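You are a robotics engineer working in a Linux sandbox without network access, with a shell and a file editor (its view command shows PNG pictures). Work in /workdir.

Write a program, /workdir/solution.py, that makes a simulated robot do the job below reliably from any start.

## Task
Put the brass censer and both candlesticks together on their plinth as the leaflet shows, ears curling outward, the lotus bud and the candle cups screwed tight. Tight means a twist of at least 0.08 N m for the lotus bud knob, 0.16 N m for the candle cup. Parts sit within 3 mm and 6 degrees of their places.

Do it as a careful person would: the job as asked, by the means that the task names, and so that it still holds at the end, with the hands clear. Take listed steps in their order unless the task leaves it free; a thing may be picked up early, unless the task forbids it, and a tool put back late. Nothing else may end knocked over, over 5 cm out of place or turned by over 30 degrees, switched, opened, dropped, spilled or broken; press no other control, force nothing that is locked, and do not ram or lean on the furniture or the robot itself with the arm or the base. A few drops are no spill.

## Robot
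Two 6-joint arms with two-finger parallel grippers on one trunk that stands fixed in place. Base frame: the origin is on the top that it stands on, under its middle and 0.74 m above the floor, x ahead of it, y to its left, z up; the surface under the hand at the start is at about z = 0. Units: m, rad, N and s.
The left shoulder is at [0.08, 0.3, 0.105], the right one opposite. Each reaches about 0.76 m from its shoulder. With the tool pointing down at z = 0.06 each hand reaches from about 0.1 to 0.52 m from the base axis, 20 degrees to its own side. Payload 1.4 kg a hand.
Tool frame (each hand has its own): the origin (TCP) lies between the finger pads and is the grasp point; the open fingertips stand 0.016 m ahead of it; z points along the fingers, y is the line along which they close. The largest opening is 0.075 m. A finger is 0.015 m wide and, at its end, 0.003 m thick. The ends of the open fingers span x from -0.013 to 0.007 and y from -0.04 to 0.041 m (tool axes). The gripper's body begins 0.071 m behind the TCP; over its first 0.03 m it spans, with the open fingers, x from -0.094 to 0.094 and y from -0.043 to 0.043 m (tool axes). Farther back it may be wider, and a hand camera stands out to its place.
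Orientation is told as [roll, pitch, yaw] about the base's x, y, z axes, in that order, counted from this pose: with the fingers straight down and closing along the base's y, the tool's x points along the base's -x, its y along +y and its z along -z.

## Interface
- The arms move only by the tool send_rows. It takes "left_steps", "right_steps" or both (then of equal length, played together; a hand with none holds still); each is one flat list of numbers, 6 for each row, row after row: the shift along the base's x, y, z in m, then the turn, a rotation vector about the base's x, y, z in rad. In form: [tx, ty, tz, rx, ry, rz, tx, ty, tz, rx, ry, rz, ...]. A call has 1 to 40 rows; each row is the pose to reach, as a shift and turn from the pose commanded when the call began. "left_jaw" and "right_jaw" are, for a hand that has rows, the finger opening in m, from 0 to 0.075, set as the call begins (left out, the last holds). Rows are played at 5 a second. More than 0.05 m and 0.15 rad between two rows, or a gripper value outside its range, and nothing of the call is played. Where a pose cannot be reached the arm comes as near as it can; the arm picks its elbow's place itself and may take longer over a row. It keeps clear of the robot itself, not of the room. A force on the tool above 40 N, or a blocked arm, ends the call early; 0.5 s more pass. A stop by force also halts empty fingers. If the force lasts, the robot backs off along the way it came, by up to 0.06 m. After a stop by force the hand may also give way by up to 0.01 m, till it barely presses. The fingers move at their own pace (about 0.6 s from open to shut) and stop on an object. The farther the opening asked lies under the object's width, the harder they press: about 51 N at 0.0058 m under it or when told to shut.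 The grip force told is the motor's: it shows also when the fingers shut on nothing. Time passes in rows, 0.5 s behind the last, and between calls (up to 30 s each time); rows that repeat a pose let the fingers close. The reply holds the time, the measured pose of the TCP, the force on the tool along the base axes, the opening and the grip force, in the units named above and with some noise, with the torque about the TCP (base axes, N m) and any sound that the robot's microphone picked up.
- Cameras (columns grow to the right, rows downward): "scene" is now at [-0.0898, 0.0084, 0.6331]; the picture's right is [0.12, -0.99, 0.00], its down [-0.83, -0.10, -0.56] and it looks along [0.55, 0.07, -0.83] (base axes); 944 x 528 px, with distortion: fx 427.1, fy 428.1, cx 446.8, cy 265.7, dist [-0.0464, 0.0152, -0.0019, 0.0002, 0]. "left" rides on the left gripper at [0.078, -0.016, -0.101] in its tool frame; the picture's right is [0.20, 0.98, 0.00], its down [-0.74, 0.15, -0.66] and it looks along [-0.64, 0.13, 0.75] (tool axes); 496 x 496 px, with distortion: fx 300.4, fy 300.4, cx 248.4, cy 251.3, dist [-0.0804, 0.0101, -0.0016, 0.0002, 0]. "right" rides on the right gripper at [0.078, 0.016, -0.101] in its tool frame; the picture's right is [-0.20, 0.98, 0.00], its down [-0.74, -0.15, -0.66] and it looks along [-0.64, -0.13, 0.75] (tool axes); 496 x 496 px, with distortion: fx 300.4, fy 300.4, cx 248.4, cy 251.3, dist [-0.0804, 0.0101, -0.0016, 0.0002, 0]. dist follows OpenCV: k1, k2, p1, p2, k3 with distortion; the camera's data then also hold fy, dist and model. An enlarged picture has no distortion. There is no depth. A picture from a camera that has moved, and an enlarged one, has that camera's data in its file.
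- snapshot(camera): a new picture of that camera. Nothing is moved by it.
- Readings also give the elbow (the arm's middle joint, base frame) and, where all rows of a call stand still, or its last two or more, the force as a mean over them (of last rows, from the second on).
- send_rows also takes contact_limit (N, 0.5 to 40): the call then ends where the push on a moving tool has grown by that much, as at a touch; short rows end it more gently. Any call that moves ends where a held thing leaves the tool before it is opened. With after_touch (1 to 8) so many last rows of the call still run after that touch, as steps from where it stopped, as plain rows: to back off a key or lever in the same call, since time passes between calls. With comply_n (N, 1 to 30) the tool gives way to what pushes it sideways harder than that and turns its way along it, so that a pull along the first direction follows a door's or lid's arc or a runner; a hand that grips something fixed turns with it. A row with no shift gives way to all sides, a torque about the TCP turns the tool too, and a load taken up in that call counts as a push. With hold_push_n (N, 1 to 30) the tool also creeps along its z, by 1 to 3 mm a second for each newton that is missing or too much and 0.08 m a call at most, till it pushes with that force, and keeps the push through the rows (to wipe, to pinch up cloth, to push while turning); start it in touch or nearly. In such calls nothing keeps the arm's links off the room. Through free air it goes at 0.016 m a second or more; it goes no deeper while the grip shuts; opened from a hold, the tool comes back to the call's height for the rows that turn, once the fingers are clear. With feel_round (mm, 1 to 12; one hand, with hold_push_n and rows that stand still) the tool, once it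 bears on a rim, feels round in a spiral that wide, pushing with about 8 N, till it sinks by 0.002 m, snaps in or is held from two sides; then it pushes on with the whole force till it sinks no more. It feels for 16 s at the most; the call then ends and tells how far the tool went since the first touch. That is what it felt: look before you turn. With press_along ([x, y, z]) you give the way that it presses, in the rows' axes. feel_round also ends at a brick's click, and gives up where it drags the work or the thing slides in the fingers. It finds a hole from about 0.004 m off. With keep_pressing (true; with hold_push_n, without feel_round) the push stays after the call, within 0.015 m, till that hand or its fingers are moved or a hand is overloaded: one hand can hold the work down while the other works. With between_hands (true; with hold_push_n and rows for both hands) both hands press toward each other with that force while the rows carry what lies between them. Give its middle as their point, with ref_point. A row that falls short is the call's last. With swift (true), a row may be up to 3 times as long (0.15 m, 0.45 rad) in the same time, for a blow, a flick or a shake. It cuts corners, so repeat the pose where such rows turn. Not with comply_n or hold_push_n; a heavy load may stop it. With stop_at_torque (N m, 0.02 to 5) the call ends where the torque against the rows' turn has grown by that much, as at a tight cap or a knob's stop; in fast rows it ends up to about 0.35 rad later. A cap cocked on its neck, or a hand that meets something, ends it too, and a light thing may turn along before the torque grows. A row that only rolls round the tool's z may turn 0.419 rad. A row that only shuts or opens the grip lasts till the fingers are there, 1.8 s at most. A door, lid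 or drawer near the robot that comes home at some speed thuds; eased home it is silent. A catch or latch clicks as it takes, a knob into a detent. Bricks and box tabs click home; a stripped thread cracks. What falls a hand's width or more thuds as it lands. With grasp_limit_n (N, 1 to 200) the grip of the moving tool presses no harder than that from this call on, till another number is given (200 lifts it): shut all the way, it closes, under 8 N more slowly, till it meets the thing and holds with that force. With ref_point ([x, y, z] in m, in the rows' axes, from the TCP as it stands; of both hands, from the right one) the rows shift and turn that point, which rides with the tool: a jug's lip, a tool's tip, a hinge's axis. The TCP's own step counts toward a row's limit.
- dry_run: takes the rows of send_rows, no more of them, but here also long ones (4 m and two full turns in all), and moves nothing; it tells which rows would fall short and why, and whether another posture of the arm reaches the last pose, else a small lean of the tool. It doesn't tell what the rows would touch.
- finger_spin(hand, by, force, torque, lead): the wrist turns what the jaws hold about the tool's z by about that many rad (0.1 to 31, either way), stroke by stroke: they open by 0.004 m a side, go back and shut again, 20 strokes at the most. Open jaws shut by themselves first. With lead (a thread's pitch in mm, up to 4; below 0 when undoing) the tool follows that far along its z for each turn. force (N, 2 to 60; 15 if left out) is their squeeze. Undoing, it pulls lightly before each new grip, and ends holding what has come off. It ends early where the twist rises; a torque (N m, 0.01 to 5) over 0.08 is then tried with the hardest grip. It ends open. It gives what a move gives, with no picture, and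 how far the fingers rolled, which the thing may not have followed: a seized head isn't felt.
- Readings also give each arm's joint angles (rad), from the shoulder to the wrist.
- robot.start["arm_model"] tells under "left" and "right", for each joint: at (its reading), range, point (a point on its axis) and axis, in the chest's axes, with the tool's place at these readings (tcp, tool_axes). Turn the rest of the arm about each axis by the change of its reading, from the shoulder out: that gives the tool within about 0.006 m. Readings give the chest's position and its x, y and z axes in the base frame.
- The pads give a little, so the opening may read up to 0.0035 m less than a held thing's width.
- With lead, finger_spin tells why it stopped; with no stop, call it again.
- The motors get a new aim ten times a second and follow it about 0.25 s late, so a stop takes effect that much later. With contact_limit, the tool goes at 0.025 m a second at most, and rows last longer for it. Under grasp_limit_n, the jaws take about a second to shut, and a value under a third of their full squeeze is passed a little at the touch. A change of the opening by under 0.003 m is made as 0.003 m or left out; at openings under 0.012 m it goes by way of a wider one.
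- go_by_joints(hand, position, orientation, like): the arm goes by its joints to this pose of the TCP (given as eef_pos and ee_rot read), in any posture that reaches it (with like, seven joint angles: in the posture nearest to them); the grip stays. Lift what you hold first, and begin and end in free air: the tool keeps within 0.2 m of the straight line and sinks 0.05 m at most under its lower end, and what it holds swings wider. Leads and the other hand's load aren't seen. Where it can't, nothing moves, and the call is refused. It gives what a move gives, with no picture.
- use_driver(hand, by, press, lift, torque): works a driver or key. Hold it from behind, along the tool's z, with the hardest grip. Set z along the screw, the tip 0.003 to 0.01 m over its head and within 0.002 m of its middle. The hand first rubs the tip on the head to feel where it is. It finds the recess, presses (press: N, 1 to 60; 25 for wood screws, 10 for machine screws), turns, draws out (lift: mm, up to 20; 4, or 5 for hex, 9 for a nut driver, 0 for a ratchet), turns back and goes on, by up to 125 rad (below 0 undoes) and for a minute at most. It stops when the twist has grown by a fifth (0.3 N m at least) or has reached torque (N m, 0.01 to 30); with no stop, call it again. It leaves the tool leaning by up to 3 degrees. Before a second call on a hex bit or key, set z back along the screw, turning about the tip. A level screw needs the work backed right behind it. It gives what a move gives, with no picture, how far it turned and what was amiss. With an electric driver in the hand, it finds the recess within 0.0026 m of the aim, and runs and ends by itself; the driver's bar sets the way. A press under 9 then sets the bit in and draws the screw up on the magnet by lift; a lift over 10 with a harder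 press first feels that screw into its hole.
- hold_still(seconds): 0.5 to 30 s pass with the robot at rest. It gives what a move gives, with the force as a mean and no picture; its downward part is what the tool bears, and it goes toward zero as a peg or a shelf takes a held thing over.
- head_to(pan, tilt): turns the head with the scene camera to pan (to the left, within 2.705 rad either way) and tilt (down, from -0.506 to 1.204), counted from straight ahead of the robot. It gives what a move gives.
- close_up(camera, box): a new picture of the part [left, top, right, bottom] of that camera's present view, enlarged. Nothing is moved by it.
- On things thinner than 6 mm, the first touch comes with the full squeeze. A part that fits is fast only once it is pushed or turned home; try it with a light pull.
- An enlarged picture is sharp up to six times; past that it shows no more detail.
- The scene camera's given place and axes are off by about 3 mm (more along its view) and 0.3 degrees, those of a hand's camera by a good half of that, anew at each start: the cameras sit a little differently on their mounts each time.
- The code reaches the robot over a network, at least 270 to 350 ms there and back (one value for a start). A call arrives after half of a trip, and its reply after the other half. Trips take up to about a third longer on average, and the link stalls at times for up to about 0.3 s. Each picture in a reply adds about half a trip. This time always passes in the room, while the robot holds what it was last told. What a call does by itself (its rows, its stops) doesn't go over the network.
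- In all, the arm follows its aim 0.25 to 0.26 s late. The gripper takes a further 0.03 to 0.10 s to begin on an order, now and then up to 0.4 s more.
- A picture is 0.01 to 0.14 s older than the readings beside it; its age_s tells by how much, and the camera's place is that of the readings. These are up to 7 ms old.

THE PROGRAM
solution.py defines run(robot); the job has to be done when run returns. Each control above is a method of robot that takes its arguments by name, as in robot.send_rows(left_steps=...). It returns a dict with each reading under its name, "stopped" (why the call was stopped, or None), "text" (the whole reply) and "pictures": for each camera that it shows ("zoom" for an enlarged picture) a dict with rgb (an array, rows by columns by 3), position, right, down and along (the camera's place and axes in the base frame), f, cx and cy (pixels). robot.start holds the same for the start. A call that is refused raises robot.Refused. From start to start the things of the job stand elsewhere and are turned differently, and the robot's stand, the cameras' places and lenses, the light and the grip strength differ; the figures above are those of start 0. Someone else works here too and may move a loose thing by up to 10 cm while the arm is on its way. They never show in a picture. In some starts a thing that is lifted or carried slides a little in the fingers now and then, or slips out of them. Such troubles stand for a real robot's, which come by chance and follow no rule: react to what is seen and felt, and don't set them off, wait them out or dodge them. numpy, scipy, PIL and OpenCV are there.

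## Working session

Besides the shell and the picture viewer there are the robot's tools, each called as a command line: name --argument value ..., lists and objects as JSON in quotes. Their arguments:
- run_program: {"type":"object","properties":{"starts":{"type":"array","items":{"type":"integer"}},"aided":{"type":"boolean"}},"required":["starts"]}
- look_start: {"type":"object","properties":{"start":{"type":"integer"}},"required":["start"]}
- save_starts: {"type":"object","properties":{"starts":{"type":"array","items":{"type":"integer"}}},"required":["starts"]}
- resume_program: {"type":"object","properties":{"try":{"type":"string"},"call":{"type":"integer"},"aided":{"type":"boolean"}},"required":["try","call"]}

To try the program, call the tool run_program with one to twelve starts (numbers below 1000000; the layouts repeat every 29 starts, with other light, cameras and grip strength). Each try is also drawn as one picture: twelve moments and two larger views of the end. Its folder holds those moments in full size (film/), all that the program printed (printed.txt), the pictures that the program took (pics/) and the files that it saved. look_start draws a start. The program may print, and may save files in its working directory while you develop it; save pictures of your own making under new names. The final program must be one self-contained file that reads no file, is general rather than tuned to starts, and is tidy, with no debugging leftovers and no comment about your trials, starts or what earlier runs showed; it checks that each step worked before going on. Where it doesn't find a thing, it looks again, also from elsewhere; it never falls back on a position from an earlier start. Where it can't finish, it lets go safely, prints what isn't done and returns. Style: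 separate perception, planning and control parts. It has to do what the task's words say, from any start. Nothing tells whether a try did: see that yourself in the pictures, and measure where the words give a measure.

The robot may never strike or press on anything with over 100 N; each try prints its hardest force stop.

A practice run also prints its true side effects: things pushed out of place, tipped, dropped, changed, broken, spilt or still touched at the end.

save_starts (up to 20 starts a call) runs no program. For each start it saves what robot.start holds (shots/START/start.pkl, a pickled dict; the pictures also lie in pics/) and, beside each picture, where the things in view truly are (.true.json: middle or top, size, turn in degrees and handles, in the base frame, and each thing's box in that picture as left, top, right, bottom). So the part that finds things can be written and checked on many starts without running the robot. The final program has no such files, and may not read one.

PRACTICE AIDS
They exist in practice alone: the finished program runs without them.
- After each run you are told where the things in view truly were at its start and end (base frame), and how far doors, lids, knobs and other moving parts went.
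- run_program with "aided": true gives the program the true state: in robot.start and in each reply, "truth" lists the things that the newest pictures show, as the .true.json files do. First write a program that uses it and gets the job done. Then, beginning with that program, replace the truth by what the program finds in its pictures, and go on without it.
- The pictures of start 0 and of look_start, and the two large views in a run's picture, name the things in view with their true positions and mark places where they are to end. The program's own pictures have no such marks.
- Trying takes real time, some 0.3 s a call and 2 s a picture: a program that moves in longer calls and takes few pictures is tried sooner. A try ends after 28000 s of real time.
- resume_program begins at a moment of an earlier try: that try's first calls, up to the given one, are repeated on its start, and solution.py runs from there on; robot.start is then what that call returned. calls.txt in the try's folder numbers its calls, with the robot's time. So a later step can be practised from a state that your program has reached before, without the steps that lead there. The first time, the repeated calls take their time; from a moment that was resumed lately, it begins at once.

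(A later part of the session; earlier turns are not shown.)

```bash
cd /workdir && cat src/30_view.py src/35_fit.py
```

```text
# =============================================================================
# Perception: pictures and calibration
# =============================================================================

def told_pose(picture):
    """The camera's pose as the robot tells it: x right, y down, z along the view."""
    axes = np.c_[picture["right"], picture["down"], picture["along"]]
    return make_pose(Rotation.from_matrix(axes).as_matrix(), picture["position"])


class View:
    """A picture with its lens, the best known pose of its camera, and the covariance of that pose."""

    def __init__(self, picture, camera, pose=None, q=None, lag=0.0):
        self.rgb = picture.get("rgb")
        self.camera, self.q, self.lag = camera, q, lag
        self.told = told_pose(picture)
        self.pose = self.told if pose is None else pose
        self.doubt = spread(0.3, 0.3, 0.3, 0.03, 0.03, 0.03)
        self.focal = np.array([picture["f"], picture.get("fy", picture["f"])], float)
        self.centre = np.array([picture["cx"], picture["cy"]], float)
        self.distortion = np.array(picture.get("dist", np.zeros(5)), float)
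        self.size = np.array(self.rgb.shape[1::-1])
        self.slopes = {}

    def smooth(self):
        return cv2.GaussianBlur(self.rgb.astype(np.float32), (0, 0), 0.7)

    @property
    def eye(self):
        return self.pose[:3, 3]

    def scale_at(self, point):
        """Pixels to a metre at a point."""
        return self.focal[0] / max(norm(point - self.eye), 0.05)

    def patch(self, middle, half, factor):
        """The square of this view around a pixel, scaled by factor; half is half its new side."""
        patch = copy.copy(self)
        corner = np.asarray(middle) * factor - half
        patch.size = np.full(2, 2 * half)
        source = cv2.GaussianBlur(self.rgb, (0, 0), 0.4 / factor) if factor < 0.7 else self.rgb
        patch.rgb = patch.smooth = cv2.warpAffine(source, np.c_[np.eye(2) * factor, -corner], patch.size.tolist())
        patch.focal, patch.centre, patch.slopes = self.focal * factor, self.centre * factor - corner, {}
        return patch

    def zoomed(self, pose, point, span):
        """This lens at another pose, enlarged to show about span (m) around a point."""
        view, local = copy.copy(self), apply(inverse(pose), point)
        view.pose, view.distortion, view.focal = pose, np.zeros(5), self.size * local[2] / span
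        view.centre = self.size / 2 - view.focal * local[:2] / local[2]
        return view

    def colours_at(self, points):
        """The colours at a grid of points; black where they are out of view."""
        return cv2.remap(self.smooth, self.pixels(points).astype(np.float32), None, cv2.INTER_LINEAR)

    def pixels(self, points):
        """Pixels of points in the base frame; far outside for points behind the camera."""
        local = apply(inverse(self.pose), points)
        flat = np.clip(local[..., :2] / np.maximum(local[..., 2:], 1e-3), -3, 3)
        if self.distortion.any():
            k1, k2, p1, p2, k3 = self.distortion
            x, y = flat[..., 0], flat[..., 1]
            r = np.minimum(x * x + y * y, 2.0)
            flat = flat * (1 + r * (k1 + r * (k2 + r * k3)))[..., None] + np.stack(
                [2 * p1 * x * y + p2 * (r + 2 * x * x), p1 * (r + 2 * y * y) + 2 * p2 * x * y], -1)
        return np.where(local[..., 2:] > 1e-3, flat * self.focal + self.centre, -1e4)

    def inside(self, pixels, border=0):
        return ((pixels >= border) & (pixels <= self.size - 1 - border)).all(-1)

    def flatten(self, pixels):
        """Pixels as undistorted points on the plane z = 1 of the camera."""
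        flat = (np.asarray(pixels, float).reshape(-1, 1, 2) - self.centre) / self.focal
        return cv2.undistortPointsIter(flat, np.eye(3), self.distortion, None, None, (3, 30, 1e-9))[:, 0]

    def rays(self, pixels):
        flat = self.flatten(pixels)
        return unit(np.c_[flat, np.ones(len(flat))]) @ self.pose[:3, :3].T

    def on_level(self, pixels, height=0.0):
        """Where the rays through pixels meet the level plane at height."""
        rays = self.rays(pixels)
        return self.eye + rays * ((height - self.eye[2]) / np.minimum(rays[:, 2], -1e-3))[:, None]


def level_grid(xs, ys, step, height):
    """Points on a level plane, rows along y and columns along x."""
    x, y = np.meshgrid(np.arange(*xs, step), np.arange(*ys, step))
    return np.dstack([x, y, np.full_like(x, height)])


def white_balance(view):
    """Gains that give the table its usual blue-grey in this camera."""
    colours = view.colours_at(level_grid((0.1, 0.5), (-0.45, 0.45), 0.01, 0.0)).reshape(-1, 3)
    colours = colours[(colours.mean(1) > 60) & (colours.mean(1) < 170)]
    hues = colours / colours.mean(1, keepdims=True)
    hues = hues[hues[:, 2] - hues[:, 0] >= np.percentile(hues[:, 2] - hues[:, 0], 35)]
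    return np.array([0.905, 1.02, 1.075]) / np.median(hues, 0)


def past_fingers(view):
    """The part of a wide picture that open fingers leave free."""
    mask = np.full(view.size[::-1], view.camera == "scene", np.uint8)
    width, height = view.size
    mask[:int(0.37 * height)] = mask[:int(0.75 * height), int(0.37 * width):int(0.63 * width)] = 1
    return mask


def find_features(view):
    grey = cv2.cvtColor(view.rgb, cv2.COLOR_RGB2GRAY)
    finder = cv2.SIFT_create(1200, contrastThreshold=0.012, enable_precise_upscale=True)
    points, codes = finder.detectAndCompute(grey, past_fingers(view))
    if len(points) < 2:
        return np.zeros((0, 2)), np.zeros((0, 128), np.float32)
    return view.flatten([p.pt for p in points]), np.sqrt(codes / codes.sum(1, keepdims=True))


def match_features(first, second):
    """Index pairs of features that look alike and fit one two-view geometry."""
    if min(len(first[0]), len(second[0])) < 12:
        return []
    likeness = first[1] @ second[1].T
    index, best = np.arange(len(likeness)), likeness.argmax(1)
    top = likeness[index, best]
    mutual = top >= likeness.max(0)[best]
    likeness[index, best] = 0
    good = index[mutual & (1 - top < 0.55 * (1 - likeness.max(1)))]
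    if len(good) < 12:
        return []
    _, kept = cv2.findEssentialMat(first[0][good], second[0][best[good]], np.eye(3), cv2.RANSAC, 0.99, 0.003, 200)
    if kept is None or kept.sum() < 12:
        return []
    good = good[kept[:, 0] > 0]
    return list(zip(good, best[good]))


def track_features(views):
    """Features seen in three or more views: first guesses of their places, and their sightings."""
    features = [find_features(view) for view in views]
    parent = {}

    def root(node):
        while parent.setdefault(node, node) != node:
            parent[node] = node = parent[parent[node]]
        return node

    for i, j in itertools.combinations(range(len(views)), 2):
        if views[i].pose[:3, 2] @ views[j].pose[:3, 2] > 0.4:
            for a, b in match_features(features[i], features[j]):
                first, second = root((i, a)), root((j, b))
                parent[first] = second
    tracks = {}
    for node in list(parent):
        tracks.setdefault(root(node), []).append(node)
    places, sightings = [], []
    for track in tracks.values():
        if len(track) < 3 or len({i for i, _ in track}) < len(track):
            continue
        eyes = np.array([views[i].pose[:3, 3] for i, _ in track])
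        rays = unit(np.array([views[i].pose[:3, :3] @ np.r_[features[i][0][k], 1] for i, k in track]))
        across = np.eye(3) - rays[:, :, None] * rays[:, None, :]
        place = np.linalg.solve(across.sum(0) + 1e-3 * np.eye(3),
                                np.einsum("nij,nj->i", across, eyes) + 1e-3 * (eyes[0] + rays[0]))
        if ((place - eyes) * rays).sum(1).min() < 0.15:
            place = eyes[0] + 3 * rays[0]
        sightings += [(i, len(places), *features[i][0][k]) for i, k in track]
        places.append(place)
    return np.array(places), np.array(sightings)


class Rig:
    """Turns told camera poses into true ones, once calibrated from overlapping pictures."""

    JOINT_SCATTER = np.array([0.06, 0.015, 0.015, 0.03, 0.04, 0.04]) * DEG
    HEAD_SPREAD = np.r_[3 * MM, 3 * MM, 6 * MM, [0.3 * DEG] * 3]

    def __init__(self, start):
        self.arms = {side: Arm(side) for side in SIDES}
        self.told_mounts = {}
        for side in SIDES:
            model = start["arm_model"][side]
            axes = Rotation.from_matrix(np.array(model["tool_axes"]).T).as_matrix()
            tool = make_pose(axes, start[side + "_eef_pos"])
            self.told_mounts[side] = inverse(tool) @ told_pose(start["pictures"][side])
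        self.mounts = dict(self.told_mounts)
        self.gains = {camera: white_balance(View(picture, camera)) for camera, picture in start["pictures"].items()}
        self.head_error = np.zeros(6)
        self.levelling = np.eye(4)
        self.landmarks = np.zeros((0, 3))

    def view(self, picture, camera, lag=0.0, payload=0.0):
        view = View(picture, camera, lag=lag)
        view.rgb = cv2.transform(view.rgb, np.diag(self.gains[camera]))
        if camera != "scene":
            view.q = self.arms[camera].backward(view.told @ inverse(self.told_mounts[camera]))
        view.pose = self.camera_pose(view, payload)
        return view

    def camera_pose(self, view, payload=0.0):
        if view.camera == "scene":
            return self.levelling @ view.told @ nudge(np.eye(4), self.head_error)
        return self.arms[view.camera].true_pose(view.q, view.lag, payload) @ self.mounts[view.camera]

    def scatter(self, view):
        """Covariance of a camera's true pose about the calibrated one."""
        floor = np.diag(np.r_[[0.15 * MM] * 3, [0.02 * DEG] * 3] ** 2)
        if view.camera == "scene":
            return floor
        steps = self.arms[view.camera].jacobian(view.q, view.pose[:3, 3]) * self.JOINT_SCATTER
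        return floor + steps @ steps.T

    def move_frame(self, change):
        """Carries the whole calibration into a corrected base frame."""
        self.levelling = change @ self.levelling
        self.landmarks = apply(change, self.landmarks)
        for arm in self.arms.values():
            errors = arm.errors.copy()
            errors[:6] = difference(change @ arm.true_links[0], arm.links[0])
            arm.set_errors(errors)

    def model_terms(self, views, poses):
        """Normal equations that tie the cameras' poses to the arms' and head's errors."""
        count, per_arm = 6 * len(views), len(Arm.ERROR_MEAN)
        slots = {"left": slice(count, count + per_arm), "right": slice(count + per_arm, count + 2 * per_arm),
                 "scene": slice(count + 2 * per_arm, None)}
        leeway = np.r_[Arm.error_spread(), Arm.error_spread(), self.HEAD_SPREAD]
        away = np.r_[np.concatenate([self.arms[s].errors - Arm.ERROR_MEAN for s in SIDES]), self.head_error]
        normal = np.diag(np.r_[np.zeros(count), leeway ** -2.0])
        slope = np.r_[np.zeros(count), away / leeway ** 2]
        for i, (view, pose) in enumerate(zip(views, poses)):
            view.pose = self.camera_pose(view)
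            rows = np.zeros((6, len(slope)))
            rows[:, 6 * i:6 * i + 6] = np.eye(6)
            if view.camera == "scene":
                rows[:, slots["scene"]] = -np.kron(np.eye(2), view.told[:3, :3])
            else:
                arm = self.arms[view.camera]
                rows[:, slots[view.camera]] = -arm.error_jacobian(view.q, view.lag, view.pose[:3, 3])
            used = np.flatnonzero(rows.any(0))
            weighted = rows[:, used].T @ np.linalg.inv(self.scatter(view))
            normal[np.ix_(used, used)] += weighted @ rows[:, used]
            slope[used] += weighted @ difference(pose, view.pose)
        return normal, slope, slots

    def calibrate(self, views):
        """Bundle adjustment. Returns how many sightings fit in each view."""
        places, sightings = track_features(views)
        if len(places) < 50:
            return np.zeros(len(views), int)
        seen_by, seen, flat = sightings[:, 0].astype(int), sightings[:, 1].astype(int), sightings[:, 2:]
        focal = np.array([view.focal[0] for view in views])[seen_by]
        poses, count = np.array([view.pose for view in views]), 6 * len(views)
        rows = np.arange(2 * len(seen))
        for step in range(24):
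            reach = places[seen] - poses[seen_by, :3, 3]
            local = np.einsum("nij,ni->nj", poses[seen_by, :3, :3], reach)
            depth = np.maximum(local[:, 2:], 0.03)
            residual = (local[:, :2] / depth - flat) * focal[:, None]
            miss, tolerance = norm(residual), max(0.5, 30 * 0.7 ** step)
            weight = (local[:, 2] > 0.03) / np.sqrt(1 + (miss / tolerance) ** 2) / max(0.5, tolerance / 3)
            lens = np.concatenate([np.tile(np.eye(2), (len(seen), 1, 1)), -(local[:, :2] / depth)[..., None]], 2)
            by_place = np.einsum("nak,njk->naj", lens * (focal * weight / depth[:, 0])[:, None, None],
                                 poses[seen_by, :3, :3])
            by_camera = np.concatenate([-by_place, np.cross(by_place, reach[:, None])], 2)
            cameras, points = (
                sparse.csr_matrix((block.ravel(), (rows.repeat(width), (width * index.repeat(2)[:, None]
                                                                       + np.arange(width)).ravel())),
                                  shape=(len(rows), width * total))
                for block, index, width, total in ((by_camera, seen_by, 6, len(views)),
                                                   (by_place, seen, 3, len(places))))
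            residual = (residual * weight[:, None]).ravel()
            blocks = np.eye(3) * (30 / np.maximum(norm(places), 0.5) ** 2)[:, None, None]
            np.add.at(blocks, seen, np.einsum("nai,naj->nij", by_place, by_place))
            solved = sparse.bsr_matrix((np.linalg.inv(blocks), np.arange(len(places)), np.arange(len(places) + 1)))
            coupling, pull = cameras.T @ points, points.T @ residual
            normal, slope, slots = self.model_terms(views, poses)
            normal[:count, :count] += (cameras.T @ cameras - coupling @ solved @ coupling.T).toarray()
            slope[:count] += cameras.T @ residual - coupling @ (solved @ pull)
            change = -np.linalg.solve(normal, slope)
            places -= (solved @ (pull + coupling.T @ change[:count])).reshape(-1, 3)
            poses = np.array([nudge(pose, c) for pose, c in zip(poses, change[:count].reshape(-1, 6))])
            self.head_error = self.head_error + change[slots["scene"]]
            for side, arm in self.arms.items():
                arm.set_errors(arm.errors + change[slots[side]])
        for view, pose in zip(views, poses):
            view.pose = pose
        self.landmarks = places[np.bincount(seen[miss < 1], minlength=len(places)) >= 4]
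        return np.bincount(seen_by[miss < 1], minlength=len(views))


# =============================================================================
# Perception: fitting shapes to outlines
# =============================================================================

ROUGHNESS = {"brass": 0.16 * MM, "wood": 0.45 * MM}
EDGE_BIAS = 0.2 * MM
EDGE_POINTS = 6


def spread(*values):
    """A pose covariance from spreads in mm (x, y, z) and degrees (about x, y, z)."""
    return np.diag((np.array(values, float) * np.repeat([MM, DEG], 3)) ** 2)


def lever(frame, point):
    """The matrix that gives the small move of a point on a frame, in the base's axes, from the frame's in its own."""
    carry = np.kron(np.eye(2), frame[:3, :3])
    carry[:3, 3:] = np.cross(frame[:3, :3].T, point - frame[:3, 3]).T
    return carry


def tint(rgb, look):
    """How much colours lean toward a material: about 1 on it, 0 on the table."""
    red, green, blue = (rgb[..., i].astype(np.float32) for i in range(3))
    if look == "brass":
        return np.clip((np.minimum(green, 1.1 * red) - blue) / (green + blue + 16) / 0.3, 0, 1.3)
    if look == "wood":
        return np.clip((red - np.minimum(green, blue)) / (red + blue + 16) / 0.12 + 0.4, 0, 1.3)
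    return np.zeros_like(red)


def hulls_of(view, body):
    """For each piece: its corners on the picture's hull, in order, and their pixels."""
    pixels, first, hulls = view.pixels(apply(body.pose, body.shape.corners)), 0, []
    for piece in body.shape.pieces:
        own = pixels[first:first + len(piece.corners)]
        first += len(own)
        order = cv2.convexHull(own.astype(np.float32), returnPoints=False)[:, 0] if own.min() > -9e3 else []
        hulls.append((order, own[order]))
    return hulls


def paint(mask, hulls):
    for _, pixels in hulls:
        if len(pixels) > 2:
            cv2.fillConvexPoly(mask, np.round(pixels * 16).astype(np.int32), 1, shift=4)
    return mask


def silhouette(view, bodies):
    mask = np.zeros(view.size[::-1], np.uint8)
    for body in bodies:
        pixels = view.pixels(body.box)
        if (pixels.max(0) > 0).all() and (pixels.min(0) < view.size).all():
            paint(mask, hulls_of(view, body))
    return mask


def hidden(eye, points, bodies, margin=0.0):
    """Which points have one of the bodies, grown by margin, between them and the eye."""
    out = np.zeros(len(points), bool)
    for body in bodies:
        back = inverse(body.pose)
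        start = apply(back, eye)
        ways = apply(back, points) - start
        along = np.clip((body.shape.middle - start) @ ways.T / (ways ** 2).sum(1), 0, 1)
        near = np.flatnonzero(norm(start + along[:, None] * ways - body.shape.middle) < body.shape.radius + margin)
        for piece in body.shape.pieces if len(near) else ():
            height, rate = piece.planes[:, :3] @ start + piece.planes[:, 3] - margin, ways[near] @ piece.planes[:, :3].T
            cross = -height / np.where(abs(rate) < 1e-12, 1e-12, rate)
            enter = np.where(rate <= -1e-12, cross, 0.1).max(1)
            leave = np.where(rate > -1e-12, cross, 1).min(1)
            out[near] |= np.maximum(enter, 0.1) < np.minimum(leave, 1 - 3 * MM / norm(ways[near]))
    return out


class Outline:
    """Points on the visible outer outline of a body in a view, with their outward normals."""

    def __init__(self, view, body, others=(), count=220):
        hulls = hulls_of(view, body)
        extent = np.ptp(np.clip(view.pixels(body.box), 0, view.size), axis=0).sum()
        gap = max(1.0, 2 * extent / count)
        columns = []
        for piece, (order, pixels) in zip(body.shape.pieces, hulls):
            if piece.give is None or len(order) < 3:
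                continue
            sides = np.roll(pixels, -1, 0) - pixels
            run = np.r_[0, np.cumsum(norm(sides))]
            marks = np.arange(gap * (0.37 * len(columns) % 1), run[-1], gap)
            edge = np.minimum(np.searchsorted(run, marks, "right") - 1, len(order) - 1)
            start, end = order[edge], np.roll(order, -1)[edge]
            share = ((marks - run[edge]) / np.maximum(norm(sides)[edge], 1e-9))[:, None]
            normals = unit(sides[edge])[:, ::-1] * [1, -1]
            normals *= np.sign(((pixels[edge] - pixels.mean(0)) * normals).sum(1))[:, None]
            grazing = piece.round & (piece.corners[start, 2] != piece.corners[end, 2])
            columns.append((piece.corners[start] * (1 - share) + piece.corners[end] * share, normals,
                            np.maximum(piece.give, 0.012 * grazing), np.full(len(marks), piece.look)))
        if not columns:
            columns = [(np.zeros((0, 3)), np.zeros((0, 2)), np.zeros(0), np.zeros(0, str))]
        points, normals, give, looks = (np.concatenate(c) for c in zip(*columns))
        places = apply(body.pose, points)
        pixels = view.pixels(places)
        own = paint(np.zeros(view.size[::-1], np.uint8), hulls)
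        alike = silhouette(view, [o for o in others if o.shape.look == body.shape.look])

        def covered(mask, distance):
            spot = np.clip(np.round(pixels + distance * normals).astype(int), 0, view.size - 1)
            return mask[spot[:, 1], spot[:, 0]] > 0

        keep = view.inside(pixels, 3) & ~covered(own, 1.6) & ~covered(own, 3.5)
        self.whole = max(keep.sum(), 1)
        keep &= ~covered(alike, 0) & ~covered(alike, 4)
        keep[keep] = ~hidden(view.eye, places[keep], others, 0.7 * MM)
        self.points, self.normals, self.give, self.looks = points[keep], normals[keep], give[keep], looks[keep]
        self.pixels = pixels[keep]
        self.scale = view.scale_at(body.middle)
        self.spacing = gap / self.scale

    def __len__(self):
        return len(self.points)


def tint_slopes(view, look, shrink):
    """Gradient of the tint, in a picture made smaller by shrink; its length is at most 1."""
    key = look, shrink
    if key not in view.slopes:
        small = view.rgb if shrink == 1 else cv2.resize(view.rgb, None, fx=1 / shrink, fy=1 / shrink,
                                                        interpolation=cv2.INTER_AREA)
        level = cv2.GaussianBlur(np.minimum(tint(small, look), 1), (0, 0), 1.0)
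        slope = np.dstack([cv2.Sobel(level, cv2.CV_32F, 1, 0), cv2.Sobel(level, cv2.CV_32F, 0, 1)]) / 8
        view.slopes[key] = slope / np.sqrt((slope ** 2).sum(2, keepdims=True) + 0.1 ** 2)
    return view.slopes[key]


def best_shift(view, outline, reach, shrink=None):
    """The shift in pixels, within reach, that lays an outline best on the picture, and its score."""
    look = outline.looks[0]
    shrink = shrink or max(1, int(round(reach / 12)), int(outline.scale / 1500))
    slopes, used = tint_slopes(view, look, shrink), outline.looks == look
    steps = np.arange(-int(reach / shrink) - 1, int(reach / shrink) + 2)
    spots = np.round((outline.pixels[used] + 0.5) / shrink - 0.5).astype(int)
    columns = np.clip(spots[:, :1] + steps, 0, slopes.shape[1] - 1)
    rows = np.clip(spots[:, 1:] + steps, 0, slopes.shape[0] - 1)
    facing = -np.einsum("nrck,nk->nrc", slopes[rows[:, :, None], columns[:, None, :]],
                        outline.normals[used].astype(np.float32))
    score = (np.maximum(facing, 0) ** 2).mean(0)
    score *= 1 - 0.1 * (steps[:, None] ** 2 + steps ** 2) / steps[-1] ** 2
    row, column = np.unravel_index(score.argmax(), score.shape)
    return np.array([steps[column], steps[row]]) * float(shrink), float(score.max())


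def edges_near(view, outline, reach):
    """For each outline point, the likeliest edges along its normal: offsets (px) and weights."""
    offsets = np.arange(-reach - 5, reach + 5.1, 0.5, dtype=np.float32)
    line = outline.pixels[:, None] + offsets[:, None] * outline.normals[:, None]
    sideways = outline.normals[:, None, ::-1] * [1, -1]
    colours = sum(cv2.remap(view.smooth, (line + s * sideways).astype(np.float32), None, cv2.INTER_LINEAR,
                            borderMode=cv2.BORDER_REPLICATE) for s in (-1.2, 0, 1.2)) / 3
    level = np.zeros(colours.shape[:2], np.float32)
    for look in set(outline.looks):
        level[outline.looks == look] = np.minimum(tint(colours[outline.looks == look], look), 1)
    slope = norm(colours[:, 4:] - colours[:, :-4])[:, 7:-7]
    left, here, right = slope[:, :-2], slope[:, 1:-1], slope[:, 2:]
    inner = np.maximum(level[:, :-20], level[:, 5:-15])
    outer = np.minimum(level[:, 15:-5], level[:, 20:])
    sense = np.clip(0.25 + 1.5 * (inner - outer), 0.03, 1) * np.clip(1.25 - outer, 0.1, 1)
    sense[outline.looks == "steel"] = 0.6
    contrast = here / (colours[:, 10:-10].mean(2) + 40)
    weight = sense * contrast ** 2 / (contrast ** 2 + 0.06 ** 2) * (here >= left) * (here > right)
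    place = offsets[10:-10] + 0.25 * (left - right) / np.minimum(left - 2 * here + right, -1e-6)
    best = np.argsort(-weight, 1)[:, :3]
    weight = np.take_along_axis(weight, best, 1)
    return np.where(weight > 0, np.take_along_axis(place, best, 1), 0), weight


def fit_bodies(bodies, views, others=(), reach=0.004):
    """Moves bodies and cameras, within their doubts, so that the outlines lie on the pictures' edges.

    reach is how far off a body may be. Sets each body's pose, doubt, shown (the share of its outline
    that is not hidden), support (the share of that which was found), borne_out (how well each point
    was found, in the views that agree) and evidence (by what length the found outline outweighs the
    rest). Returns copies of the views with their new poses and doubts.
    """
    views = [copy.copy(view) for view in views]
    things = list(bodies) + views
    priors = [thing.pose for thing in things]
    pairs = list(itertools.product(range(len(views)), range(len(bodies))))
    posed = 6 * len(things)
    stiffness = block_diag(*[np.linalg.inv(thing.doubt) for thing in things],
                           np.eye(len(pairs)), np.eye(len(pairs)) / 1.2 ** 2)
    extra, links = np.zeros(2 * len(pairs)), np.eye(len(stiffness))
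    for v, b in pairs:
        if bodies[b].hand == views[v].camera:
            first = 6 * (len(bodies) + v)
            links[6 * b:6 * b + 6, first:first + 6] = -lever(shift(*views[v].eye), bodies[b].pose[:3, 3])
    stiffness = links.T @ stiffness @ links
    normal, found = stiffness, {}
    for stage, (search, width) in enumerate(((0, 3.0), (6, 2.5), (4, 1.4), (3, 0.9))):
        sets = []
        for pair, (v, b) in enumerate(pairs):
            view, body = views[v], bodies[b]
            outline = Outline(view, body, [o for o in bodies if o is not body] + list(others))
            if len(outline) < 10:
                continue
            grow = max(1.0, outline.scale / 3500)
            if stage == 0:
                move, score = best_shift(view, outline, reach * outline.scale)
                if score < 0.12:
                    continue
                offsets, weights = (outline.normals @ move)[:, None], np.ones((len(outline), 1))
            else:
                offsets, weights = edges_near(view, outline, int(search * grow))
            if stage < 2:
                weights = weights * (outline.looks != "steel")[:, None]
            sets.append((pair, outline, offsets, weights, width * grow))
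        for _ in range(2 if stage == 0 else 4):
            away = np.r_[np.concatenate([difference(t.pose, p) for t, p in zip(things, priors)]), extra]
            normal, slope, found = stiffness.copy(), stiffness @ away, {}
            for pair, outline, offsets, weights, sigma in sets:
                v, b = pairs[pair]
                view, body = views[v], bodies[b]
                places = apply(body.pose, outline.points)
                local = apply(inverse(view.pose), places)
                pull = np.c_[outline.normals, -(outline.normals * local[:, :2]).sum(1) / local[:, 2]]
                pull = (pull * view.focal[0] / local[:, 2:]) @ view.pose[:3, :3].T
                give = outline.give * abs((pull @ body.pose[:3, :3])[:, :2] * outline.points[:, :2]).sum(1)
                bias, swell, blur = pair, len(pairs) + pair, np.hypot(0.25, EDGE_BIAS * outline.scale)
                moved = ((view.pixels(places) - outline.pixels) * outline.normals).sum(1) + extra[bias] * blur
                misses = (moved + give * (extra[swell] - 1))[:, None] - offsets
                widths = np.hypot(sigma, give)[:, None] if stage else np.full((len(outline), 1), 1e3)
                odds = weights * np.exp(-0.5 * (misses / widths) ** 2)
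                trust = odds.sum(1) / (odds.sum(1) + 0.12)
                miss = (odds * misses).sum(1) / (odds.sum(1) + 1e-9)
                noise = np.hypot(np.hypot(0.3 if stage else 1.5, ROUGHNESS[body.shape.look] * outline.scale), 0.8 * give)
                weight = trust / noise ** 2 * EDGE_POINTS / max(len(outline), 100)
                rows = np.c_[pull, np.cross(places - body.pose[:3, 3], pull),
                             -pull, -np.cross(places - view.eye, pull), np.full(len(pull), blur), give]
                used = np.r_[6 * b + np.arange(6), 6 * (len(bodies) + v) + np.arange(6), posed + bias, posed + swell]
                normal[np.ix_(used, used)] += rows.T @ (rows * weight[:, None])
                slope[used] += rows.T @ (weight * miss)
                found[v, b] = outline, trust
            change = -np.linalg.solve(normal, slope)
            for thing, step in zip(things, change[:posed].reshape(-1, 6)):
                thing.pose = nudge(thing.pose, step)
            extra += change[posed:]
    covariance = np.linalg.inv(normal)
    for index, thing in enumerate(things):
        thing.doubt = covariance[6 * index:6 * index + 6, 6 * index:6 * index + 6]
    for b, body in enumerate(bodies):
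        seen = [(outline, trust) for (_, own), (outline, trust) in found.items() if own == b]
        body.shown = max((len(outline) / outline.whole for outline, _ in seen), default=0.0)
        body.support = float(np.concatenate([trust for _, trust in seen]).mean()) if seen else 0.0
        body.borne_out = np.concatenate([[]] + [trust for _, trust in seen if trust.mean() > 0.45])
        body.evidence = sum((trust - 0.55).sum() * outline.spacing for outline, trust in seen)
    fit_bodies.found = {k: (*v, None) for k, v in found.items()}  #D
    return views
```

```bash
cd /workdir && cat src/21_parts.py src/23_scene.py src/80_job.py dev/ofl.py dev/rec.py
```

```text
def rounded_board(length, width, bottom, top, radius, count):
    """A board with rounded edges, in count pieces along x."""
    layers = ((0, 2, 1), (2, 0, 1), (2, 2, 0), (0.85, 0.85, 0.42))
    corners = np.concatenate([block(length - a * radius, width - b * radius, (bottom + c * radius, top - c * radius))[0].corners
                              for a, b, c in layers])
    cuts = np.linspace(-length / 2, length / 2, count + 1) * MM
    return [Piece(np.c_[np.clip(corners[:, 0], *span), corners[:, 1:]], "wood") for span in zip(cuts, cuts[1:])]


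PLINTH_TOP = 20.5 * MM
RING_OFFSET = 131.7 * MM
SOCKET_OFFSET = 52.5 * MM
PITCH = 1 * MM

PLINTH = Shape("plinth", rounded_board(360, 110, 8, 20.5, 2.3, 7) + block(334, 70, (20.5, 25), "wood", None), np.pi)
STAND = Shape("censer stand",
              block(80, 56, (0, 7.5)) + block(66.8, 44.6, (7.5, 12.5))
              + lathe([(20.4, 12.5), (13.3, 22), (12, 28), (13.9, 36), (22, 43), (22, 45)]) + block(23.8, 13.4, (45, 55)),
              np.pi, 0.37, [Hold((0, 0, 44), 44, 13)])
BOWL = Shape("censer bowl",
             block(37, 31, (0, 10))
             + lathe([(21, 10), (27.1, 15), (35.8, 20), (42.4, 31), (43.5, 38), (42.6, 47), (35.4, 58), (25, 65)], give=0.02)
             + lathe([(27.9, 65), (27.9, 75)]) + block((43, 61.4), 15.7, (28, 51.5)) + block((-61.4, -43), 15.7, (28, 51.5)),
             np.pi, 0.55, [Hold((0, 0, 70), 55.8, 3.5)])
LID = Shape("censer lid",
            lathe([(23, 0), (23, 7), (28.5, 7), (28.5, 15)])
            + lathe([(28.5, 15), (24.6, 20.4), (19.3, 26.4), (14.9, 30.3), (10, 32)], give=0.02)
            + lathe([(10, 32), (10, 35), (3, 35), (3, 42), (2, 43)]),
            0, 0.15, [Hold((0, 0, 13), 57, 4)])
KNOB = Shape("lotus bud",
             lathe([(10.5, 0), (10.5, 3), (7, 6), (7, 9)])
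             + lathe([(7, 9), (11.4, 14), (12, 19), (10.2, 27), (5, 35), (0.9, 40)], give=0.04),
             0, 0.05, [Hold((0, 0, 18), 24, 8)])
EAR = Shape("censer ear",
            block(9.5, 8, (0, 23.5)) + disc(20.2, 75.8, 9.5, 8)
            + bar([(-4.8, 23.5, 4.8, 23.5), (-3, 36, 8.2, 37), (-5, 52, 7.6, 51), (-3.6, 63, 9.7, 59),
                   (0.3, 72.5, 12.4, 64), (7, 79.2, 15, 65.9), (14.5, 84, 18, 67.5)], 7.6),
            2 * np.pi, 0.06,
            [Hold((2.4, 0, 36), 8, 7, 180), Hold((2, 0, 55), 8, 9, 180, 0.2), Hold((20, 0, 75.5), 10, 8, 180, 1.0),
             Hold((2, 0, 38), 12.5, 5, 180, 1.5, True), Hold((1.5, 0, 49), 13, 6, 180, 1.7, True),
             Hold((1.5, 0, 49), 13, 2.5, 180, 2.0, True)])
FOOT = Shape("candlestick foot",
             lathe([(29.2, 0), (29.2, 6.2), (11.4, 24.5), (11.4, 35.7)])
             + lathe([(3, 35.7), (3, 147), (2, 148)], "steel"),
             0, 0.27, [Hold((0, 0, z), 6, 12) for z in (70, 100, 125)] + [Hold((0, 0, 30), 23, 4, cost=0.5)])
STEM = Shape("fluted stem",
             lathe([(13.5, 0), (13.5, 3), (10.2, 5.8)])
             + lathe([(10.2, 5.8), (16.5, 12), (17.8, 18), (17.4, 24), (14.6, 31), (9.4, 40.8)], give=0.03)
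             + lathe([(9.4, 40.8), (9.4, 44.4), (12, 47), (12, 50)]),
             0, 0.16, [Hold((0, 0, 48.5), 24, 9), Hold((0, 0, 20), 35.6, 7, cost=0.6)])
PAN = Shape("drip pan", lathe([(12, 0), (40, 3.3), (40, 5), (11.5, 5), (11.5, 16)]),
            0, 0.15, [Hold((0, 0, 11), 23, 4)])
NECK = Shape("plain neck",
             lathe([(12.5, 0), (12.5, 3), (8.5, 6), (8.5, 16), (11.5, 19), (8.5, 22), (8.5, 32), (12.5, 35), (12.5, 38)]),
             0, 0.08, [Hold((0, 0, 36.5), 25, 13), Hold((0, 0, 21), 24, 7, cost=0.6)])
CUP = Shape("candle cup", lathe([(11.5, 0), (11.5, 3), (9, 5), (9, 8.5), (13.5, 13.5), (13.7, 28), (17, 32), (17, 34)]),
            0, 0.08, [Hold((0, 0, 33), 34, 12), Hold((0, 0, 26), 33, 7, cost=0.6)])
TENON = Shape("tenon", block(8, 6.5, (3, 18)))
EAR_POST = Shape("ear block", block(56, 32, (0, 5), "wood") + block(25, 24, (5, 26), "wood"), np.pi)
POST = Shape("camera post", lathe([(66, 0), (66, 34)], "robot", None, 12)
             + block((-76, 41), 82, (30, 700), "robot", None))
PARTS = (STAND, BOWL, LID, KNOB, EAR, FOOT, STEM, PAN, NECK, CUP)


# =============================================================================
# Models: the state of the work
# =============================================================================

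class Body:
    """A shape at a pose, with the covariance of that pose; for a body in a hand, of its pose in that hand."""

    hand, times_taken = None, 0

    def __init__(self, shape, pose, doubt=None):
        self.shape, self.pose, self.doubt = shape, pose, doubt
        self.shown = self.support = self.evidence = 0.0
        self.borne_out = np.zeros(0)

    @property
    def middle(self):
        return apply(self.pose, self.shape.middle)

    @property
    def box(self):
        return apply(self.pose, self.shape.box)


class Seat:
    """A place for a part: on the part in a base seat, or with no base on the table.

    entry is how far the part goes into or onto its base, the last of it by a thread, if any.
    twist (N m) is how tight it is screwed.
    """

    def __init__(self, shape, base=None, offset=np.eye(4), entry=0.0, thread=0.0, twist=0.0):
        self.shape, self.base, self.offset, self.entry = shape, base, offset, entry
        self.thread, self.twist = thread, twist
        self.part, self.tight = None, False

    @property
    def pose(self):
        return self.raised(0.0)

    def raised(self, height):
        return (self.base.part.pose if self.base else np.eye(4)) @ shift(z=height) @ self.offset

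    @property
    def play(self):
        """How far off a part may be and still go in."""
        return 1.4 * MM if self.base and self.base.shape is PLINTH else 0.8 * MM

    @property
    def done(self):
        return self.part is not None and (self.tight or not self.twist)

    def rests_on(self, other):
        return self is other or (self.base is not None and self.base.rests_on(other))

    def error(self, part):
        """How far a part is from this seat: sideways, in height, and in angle."""
        local = inverse(self.pose) @ part.pose
        period = self.shape.period
        yaw = abs((yaw_of(local) + period / 2) % period - period / 2) if period else 0.0
        return norm(local[:2, 3]), local[2, 3], max(lean_of(local), yaw)

    def takes(self, part):
        """Whether a part sits here; a screwed one may still be at the start of its thread."""
        aside, height, angle = self.error(part)
        upright = lean_of(part.pose) < (2.2 if self.base.shape is PLINTH else 5) * DEG
        return aside < 5 * MM and -3 * MM < height < 2.2 * MM + self.thread and angle < 6 * DEG and upright


def leaflet_steps(plinth):
    """The seats of the finished set, in the steps that the leaflet shows."""
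    feet = [Seat(FOOT, plinth, shift(sign * RING_OFFSET, 0, PLINTH_TOP), 5 * MM) for sign in (-1, 1)]
    stand = Seat(STAND, plinth, shift(z=PLINTH_TOP), 5 * MM)
    bowl = Seat(BOWL, stand, shift(z=45 * MM), 10 * MM)
    lid = Seat(LID, bowl, shift(z=68 * MM), 7 * MM)
    knob = Seat(KNOB, lid, shift(z=35 * MM), 8 * MM, 6.2 * MM, 0.08)
    ears = [Seat(EAR, bowl, turn(2, side) @ shift(SOCKET_OFFSET, 0, 29.5 * MM), 22 * MM) for side in (0, np.pi)]
    on_rods = [[Seat(shape, foot, shift(z=height * MM), FOOT.high[2] - height * MM, *screw) for foot in feet]
               for shape, height, *screw in ((STEM, 35.7), (PAN, 85.7), (NECK, 101.7), (CUP, 139.7, 4.2 * MM, 0.16))]
    return [[stand], feet, [bowl], [lid], [knob], ears] + on_rods


class Grip:
    """A part in one hand: the hold that it is gripped by, and its pose in the tool's frame.

    anchor is that pose as it was best measured since the part last slid, and anchored_by how well.
    """

    anchor, anchored_by = None, 0

    def __init__(self, side, part, hold, pose):
        self.side, self.part, self.hold, self.pose = side, part, hold, pose


class Scene:
    """What is known of the things on the table."""

    def __init__(self):
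        self.plinth = Seat(PLINTH)
        self.steps = leaflet_steps(self.plinth)
        self.seats = sum(self.steps, [])
        self.loose, self.fixtures, self.grip = [], [], None
        self.table = None

    def note_table(self):
        """Takes the area between the things found and the robot's stand as sure to be table."""
        points = [body.middle[:2] for body in self.things()] + [(0, 0.3), (0, -0.3)]
        self.table = ConvexHull(points).equations

    def parts(self):
        """All parts that are known, wherever they are."""
        return self.loose + [seat.part for seat in self.seats if seat.part] + ([self.grip.part] if self.grip else [])

    def things(self, without=()):
        """Everything known that stands on the table."""
        bodies = self.loose + self.fixtures + [seat.part for seat in [self.plinth] + self.seats if seat.part]
        return [body for body in bodies if body not in without]

    def shortage(self, shape):
        return sum(seat.shape is shape for seat in self.seats) - sum(part.shape is shape for part in self.parts())

    def missing(self):
        return [shape for shape in PARTS if self.shortage(shape) > 0]

    def floor(self):
        """How high a hand has to stay for parts whose places are not known."""
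        return max((shape.high[2] for shape in self.missing()), default=0.0)

    def pending(self):
        """The unfinished seats of the first unfinished step."""
        steps = ([seat for seat in step if not seat.done] for step in self.steps)
        return next((step for step in steps if step), [])

    def stack(self, base):
        """The parts in a seat and on top of it."""
        return [seat.part for seat in [self.plinth] + self.seats if seat.part and seat.rests_on(base)]

    def carry(self, seat, change):
        """Moves a seat's part by a change in the base frame, with the censer or candlestick that it belongs to."""
        root = seat
        while root.base not in (None, self.plinth):
            root = root.base
        for part in self.stack(root):
            part.pose = nudge(part.pose, difference(change @ part.pose, part.pose))

    def fill(self, seat, part):
        """Notes that a part sits in a seat."""
        self.forget(part)
        if seat.base is None:
            self.loose.append(part)
            return
        local = inverse(seat.pose) @ part.pose
        play = local[:2, 3] * (seat.base is self.plinth)
        seat.part, part.pose = part, seat.pose @ standing(*play, max(local[2, 3], 0) * (seat.twist > 0), yaw_of(local))

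    def forget(self, part):
        """Notes that a part, and all that sat on it, is no longer where it was."""
        self.loose = [body for body in self.loose if body is not part]
        if self.grip and self.grip.part is part:
            self.grip = None
        for base in [seat for seat in self.seats if seat.part is part]:
            for seat in self.seats:
                if seat.rests_on(base):
                    seat.part = None


# =============================================================================
# The job
# =============================================================================

class Job:
    """Works through the leaflet's steps, always from what the scene is seen to be."""

    TRIES_FOR_A_STEP = 24
    TRIES_WITH_A_GRIP = 7

    def __init__(self, robot):
        rng = np.random.default_rng(0)
        self.driver, self.scene = Driver(robot), Scene()
        self.mover = Mover(self.driver, self.scene, rng)
        self.lookout = Lookout(self.driver, self.scene, self.mover, rng)
        self.planner = Planner(self.driver.arms, self.scene, rng)
        self.hands = Hands(self.driver, self.scene, self.mover, self.lookout, self.planner)
        self.move, self.sought = None, []

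    def assemble(self):
        tries, troubles = collections.Counter(), 0
        while seats := self.scene.pending() or self.final_check():
            tries[seats[0].shape] += 1
            try:
                if troubles:
                    self.recover(troubles)
                self.advance(seats)
                troubles = 0
            except (Trouble, np.linalg.LinAlgError) as trouble:
                log("TROUBLE", trouble)  #D
                troubles += 1
                if tries[seats[0].shape] > self.TRIES_FOR_A_STEP:
                    raise Trouble(str(trouble)) from trouble
            if tries[seats[0].shape] > 2 * self.TRIES_FOR_A_STEP:
                raise Trouble(f"the {seats[0].shape.name} cannot be brought to its seat")
            checkpoint(self)  #D

    def advance(self, seats):
        """Does the next piece of work toward finishing the seats of one step."""
        if self.scene.grip:
            return self.deliver(self.scene.grip, self.move)
        missing = self.scene.missing()
        if missing and (missing != self.sought or seats[0].shape in missing):
            self.lookout.search()
            self.sought = self.scene.missing()
            if self.scene.pending() != seats:
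                return None
        for seat in seats:
            if seat.part:
                return self.hands.tighten(seat)
        self.move = self.planner.next_move(seats)
        log("MOVE", self.move.part.shape.name, self.move.part.pose[:3, 3].round(3), self.move.grasp.side, self.move.part.shape.holds.index(self.move.grasp.hold), round(np.arccos(-self.move.grasp.pose[2, 2]) / DEG), round(self.move.grasp.cost, 1), self.move.seat and (bool(self.move.seat.base), self.move.seat.pose[:3, 3].round(3)))  #D
        return self.hands.take(self.move)

    def deliver(self, grip, move):
        """Brings the gripped part to its seat, by way of the other hand if need be; else sets it down."""
        move.tries += 1
        arm, seat = self.driver.arms[grip.side], move.seat
        if seat and (seat.base is None or seat.base.part) and move.tries <= self.TRIES_WITH_A_GRIP:
            if spin := self.planner.target(seat).spin_for(arm, grip):
                return self.hands.put(seat, *spin)
            if handover := self.planner.handover(grip, seat):
                log("HANDOVER", round(handover.cost, 1), grip.part.shape.holds.index(handover.taking.hold), handover.tool[:3, 3].round(3))  #D
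                return self.hands.hand_over(handover)
        return self.set_down(grip)

    def set_down(self, grip):
        seat = self.planner.place_to_rest(grip)
        log("SET DOWN", seat.pose[:3, 3].round(3))  #D
        self.hands.put(seat, *self.planner.target(seat).spin_for(self.driver.arms[grip.side], grip))

    def recover(self, troubles):
        """Gets the hands clear after trouble; if it lasts, looks at everything anew."""
        self.hands.get_clear()
        if troubles > 1:
            if not self.scene.grip:
                for side in SIDES:
                    self.mover.rise(side)
                    self.mover.park(side)
            self.lookout.check_plinth()
            for direction in self.lookout.HEAD_SEARCH:
                self.lookout.scan(self.driver.turn_head(*direction))

    def final_check(self):
        """Parks the arms and looks the set over. Returns the seats that need more work."""
        with contextlib.suppress(Trouble):
            self.hands.get_clear()
            for side in SIDES:
                self.mover.park(side)
            self.lookout.scan(self.lookout.face(self.scene.plinth.part.middle, 150) or self.driver.snapshot("scene"))
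        return self.scene.pending()

    def let_go(self):
        """Leaves whatever is held on the table, and parks the arms."""
        with contextlib.suppress(Trouble):
            self.hands.get_clear()
        for _ in range(3):
            with contextlib.suppress(Trouble):
                if self.scene.grip:
                    self.set_down(self.scene.grip)
        for side in SIDES:
            with contextlib.suppress(Trouble):
                self.hands.get_clear()
                self.mover.park(side)

    def undone(self):
        return [f"{seat.shape.name} not {'tight' if seat.part else 'in place'}" for seat in self.scene.seats if not seat.done]


def run(robot):
    robot = Recorder(robot)  #D
    job = Job(robot)
    try:
        job.lookout.survey()
        after_survey(job)  #D
        job.assemble()
        print("The censer and both candlesticks are assembled on the plinth.")
    except Trouble as trouble:
        job.let_go()
        print(f"Stopped: {trouble}. Not done: {', '.join(job.undone())}.")
    log("END", job.undone(), "cpu", time.process_time())  #D


import sys,glob,pickle,time,json,os,functools
sys.path.insert(0,"/workdir/dev")
for f in sorted(glob.glob('/workdir/src/[0-8]*.py')): exec(compile(open(f).read(),f,'exec'))
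from off import load
np.set_printoptions(precision=4,suppress=True,linewidth=220)
_REC=None
def log(*a): print('  LOG',*a)
def keep(*a,**k): pass
def log_fit(*a,**k): pass
def checkpoint_(*a): pass
class Recorder: pass
_src=open('/workdir/dev/rec.py').read(); exec(_src[_src.index('import io'):_src.index('_view_of=')])
def loadall(f):
    o=[]
    with open(f,'rb') as h:
        while True:
            try: o.append(pickle.load(h))
            except (EOFError,pickle.UnpicklingError): return o
def rundir(r):
    return r if '/' in r else sorted(glob.glob(f'/workdir/runs/{r}'))[-1]
@functools.cache
def recs(run): return loadall(rundir(run)+'/rec.pkl')
@functools.cache
def picfiles(run):
    run=rundir(run); rec=recs(run); fs=sorted(glob.glob(run+'/pics/*.png'),key=lambda f:int(os.path.basename(f).split('_')[0]))
    fs=[f for f in fs if not os.path.basename(f).startswith('000_')]; M={};k=0
    for r in rec:
        if r['npic'] and k<len(fs): M[r['n']]=fs[k]
        k+=r['npic']
    return M
@functools.cache
def gains(run):
    return {c:white_balance(View(load(rundir(run)+f'/pics/000_{c}.png'),c)) for c in('scene','left','right')}
def view_at(run,n,camera,pose):
    v=View(load(picfiles(run)[n]),camera,pose); v.rgb=cv2.transform(v.rgb,np.diag(gains(run)[camera])); v.n=n; return v
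@functools.cache
def records(run): return loadall(rundir(run)+'/views.pkl')
def kept(run,n):
    k=[k for k in records(run) if k['tag']!='fit' and k['n']==n][0]; v=view_at(run,n,k['camera'],k['pose']); v.info=k; return v
def shapes(): return {s.name:s for s in list(PARTS)+[PLINTH,EAR_POST,POST]}
def fits(run,what=None): return [k for k in records(run) if k['tag']=='fit' and (what is None or k['what'] in what)]
def shape_of(n): return shapes()[n] if isinstance(n,str) else Shape('stack',[Piece(*p) for p in n])
def setup(run,k):
    S=shapes(); V=[view_at(run,*v) for v in k['views']]; B=[Body(shape_of(n),p,c) for n,p,c in k['prior']]
    for b,h in zip(B,k.get('hands',[])): b.hand=h
    O=[Body(S[n],p) for n,p in k['others'] if n in S]
    for s in SIDES: O+=robot_bodies(s,k['frames'][s],k['widths'][s])
    return B,V,O
def replay(run,k):
    B,V,O=setup(run,k)
    for v,d in zip(V,k.get('doubts',[])): v.doubt=d
    V=fit_bodies(B,V,O,k['reach']); return B,V,O,fit_bodies.found
def upright(v,im=None):
    im=v.rgb if im is None else im
    return im if v.camera=='scene' else im[::-1,::-1]
def label(im,t):
    im=np.ascontiguousarray(im); cv2.putText(im,str(t),(4,16),0,0.5,(0,255,0),2); return im
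def overlay(v,bodies,found=None,vi=0,crop=False,size=400,gam=0.75):
    P=np.concatenate([v.pixels(b.box) for b in bodies]); lo=np.clip(P.min(0)-8,0,v.size); hi=np.clip(P.max(0)+8,0,v.size)
    if not crop: lo,hi=np.zeros(2),v.size
    s=size/max((hi-lo).max(),10); im=cv2.warpAffine(v.rgb,np.array([[s,0,-lo[0]*s],[0,s,-lo[1]*s]]),(size,int((hi-lo)[1]*s)),flags=cv2.INTER_CUBIC); im=(255*(im/255.)**gam).astype(np.uint8)
    for bi,b in enumerate(bodies):
        if found is not None:
            if (vi,bi) not in found: continue
            o,t,_=found[vi,bi]
        else: o=Outline(v,b); t=np.ones(len(o))
        for u,k in zip(v.pixels(apply(b.pose,o.points)),t): cv2.circle(im,tuple(int(a) for a in (u-lo)*s*16),14,(0,255,0) if k>0.5 else (255,0,0),-1,cv2.LINE_AA,4)
    return np.ascontiguousarray(upright(v,im))
def wire(v,bodies,im=None,col=(0,255,0)):
    im=np.ascontiguousarray((255*(v.rgb/255.)**0.7).astype(np.uint8)) if im is None else im
    for b in bodies:
        for o,P in hulls_of(v,b):
            if len(P)>2: cv2.polylines(im,[np.round(P*16).astype(np.int32)],True,col,1,cv2.LINE_AA,4)
    return im
def sheet(ims,W=450,cols=3,out='/tmp/m.png'):
    ims=[cv2.resize(im,None,fx=W/im.shape[1],fy=W/im.shape[1],interpolation=cv2.INTER_AREA) for im in ims]; rows=[]
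    for i in range(0,len(ims),cols):
        r=ims[i:i+cols]; H=max(x.shape[0] for x in r); row=np.hstack([np.pad(x,((0,H-x.shape[0]),(0,0),(0,0))) for x in r]); rows.append(np.pad(row,((0,0),(0,W*cols-row.shape[1]+3),(0,0))))
    cv2.imwrite(out,np.vstack(rows)[...,::-1])
def raw(run,n):
    f=picfiles(run)[n]; im=cv2.imread(f)[...,::-1]; r=[r for r in recs(run) if r['n']==n][0]
    if r['args'].get('camera') in SIDES: im=im[::-1,::-1]
    return im
def show_fit(run,k,size=400,crop=False):
    B,V,O,found=replay(run,k); return [label(overlay(v,B,found,i,crop,size),f"{k['what']} {v.n} "+' '.join(f'{b.support:.2f}' for b in B)) for i,v in enumerate(V)]
import pickle, time, traceback
np.set_printoptions(precision=4,suppress=True,linewidth=200)
_LOG=open('log.txt','w')
_REC=None
def log(*a): print(f'[{_REC.n if _REC else 0} {_REC.clock if _REC else 0:.0f}s]',*a,file=_LOG,flush=True)
class Recorder:
    def __init__(s,robot):
        global _REC; _REC=s
        s._r=robot; s.start=robot.start; s.Refused=robot.Refused; s.n=0; s.f=open('rec.pkl','wb'); s.truth=robot.start.get('truth'); s.clock=0
    def __getattr__(s,name):
        def f(**k):
            r=getattr(s._r,name)(**k); s.n+=1; s.clock=r.get('clock',s.clock)
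            if r.get('truth'): s.truth=r['truth']
            pickle.dump(dict(n=s.n,name=name,args=k,reply={a:b for a,b in r.items() if a!='pictures'},npic=len(r['pictures'])),s.f); s.f.flush()
            extra=[l for l in r['text'].split('\n') if not l.startswith(('left_','right_','chest','clock','head pan','truth')) and 'joints allow' not in l]
            if r['stopped'] or (extra and name not in('snapshot','close_up')): log(name,'STOPPED' if r['stopped'] else 'says',r['stopped'],extra)
            return r
        return f
_VF=open('views.pkl','wb')
def keep(tag,view,**k):
    pickle.dump(dict(tag=tag,n=getattr(view,'n',_REC.n),camera=view.camera,pose=view.pose,q=view.q,lag=view.lag,**k),_VF); _VF.flush()
import io
_SHAPES=lambda:{s.name:s for s in list(PARTS)+[PLINTH,EAR_POST,POST]}
class _P(pickle.Pickler):
    def persistent_id(s,o):
        if isinstance(o,Shape) and o.name in _SHAPES(): return ('shape',o.name)
        if isinstance(o,Recorder): return ('robot',)
        if isinstance(o,Hold):
            for sh in PARTS:
                if o in sh.holds: return ('hold',sh.name,sh.holds.index(o))
        if isinstance(o,View): return ('none',)
        if isinstance(o,np.ndarray) and o.ndim==3 and o.dtype==np.uint8: return ('img',o.shape)
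class _U(pickle.Unpickler):
    def find_class(s,m,n): return globals()[n] if m=='solution_x' else super().find_class(m,n)
    def persistent_load(s,p): return _SHAPES()[p[1]] if p[0]=='shape' else _SHAPES()[p[1]].holds[p[2]] if p[0]=='hold' else _REC if p[0]=='robot' else np.zeros(p[1],np.uint8) if p[0]=='img' else None
def checkpoint(o,tag=''):
    import sys,types
    m=sys.modules.setdefault('solution_x',types.ModuleType('solution_x'))
    for k,c in list(globals().items()):
        if isinstance(c,type) and c.__module__==__name__ or isinstance(c,type) and c.__module__=='solution_x': c.__module__='solution_x'; setattr(m,k,c)
    log('CHECKPOINT',_REC.n,tag); f=open(f'ck_{_REC.n}.pkl','wb'); _P(f).dump(o); f.close()
def restore(run,n):
    import glob
    o=_U(open(glob.glob(f'/workdir/runs/{run}')[0]+f'/ck_{n}.pkl','rb')).load(); return o
def mm(step): return (np.array(step)/np.repeat([MM,DEG],3)).round(1)

_view_of=Driver.view_of
def _vo(s,picture,camera):
    v=_view_of(s,picture,camera); v.n=_REC.n; return v
Driver.view_of=_vo
def truth_error(b):
    c=[np.array(t['centre']) for t in _REC.truth or [] if b.shape.name in t['name']]
    if not c: return ''
    e=min((b.middle-p for p in c),key=norm)
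    return f'ERR{(e/MM).round(1)}' if norm(e)<0.03 else ''
def log_fit(L,tag,bodies,views,fitted,prior,without,reach):
    d=L.driver; found=fit_bodies.found
    pri=[(([(p.corners,p.look,p.give,p.round) for p in n.pieces] if not isinstance(n,str) else n),p,c) for n,p,c in prior]
    pickle.dump(dict(tag='fit',what=tag,n=_REC.n,views=[(v.n,v.camera,v.pose) for v in views],doubts=[v.doubt for v in views],hands=[b.hand for b in bodies],prior=pri,post=[b.pose for b in bodies],support=[b.support for b in bodies],reach=reach,
        others=[(b.shape.name,b.pose) for b in L.blockers([*bodies,*without]) if b.shape.look!='robot'],frames={s:d.frames(s) for s in SIDES},widths={s:d.width(s) for s in SIDES},gains=d.rig.gains),_VF); _VF.flush()
    def S(a): return np.array2string(a,separator=' ',max_line_width=200).replace('  ',' ').replace('  ',' ')
    log('  ',tag,' | '.join(f"{b.shape.name[-5:]} {S(mm(difference(b.pose,p[1])))} {b.support:.2f} "+','.join(f'{len(found[k][0])}:{found[k][1].mean():.2f}' for k in found if k[1]==i)+' '+truth_error(b) for i,(b,p) in enumerate(zip(bodies,prior))),
        *[f'cam{S(mm(difference(w.pose,v.pose))[:3])}' for v,w in zip(views,fitted) if v.camera!='scene'])
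def after_survey(job):
    sc=job.scene; checkpoint(job,'survey')
    L=[b for b in sc.fixtures if b.shape.name=='leaflet']
    log('LEAFLET',[(b.pose[:3,3].round(3),round(yaw_of(b.pose)/DEG),b.shape.low.round(3),b.shape.high.round(3)) for b in L],'MISSING',[s.name for s in sc.missing()])
    if L and _REC.truth:
        P=apply(L[0].pose,L[0].shape.corners); job.lookout.face(P.mean(0),200); keep('leaflet',job.driver.close_up('scene',P,0.0))
```

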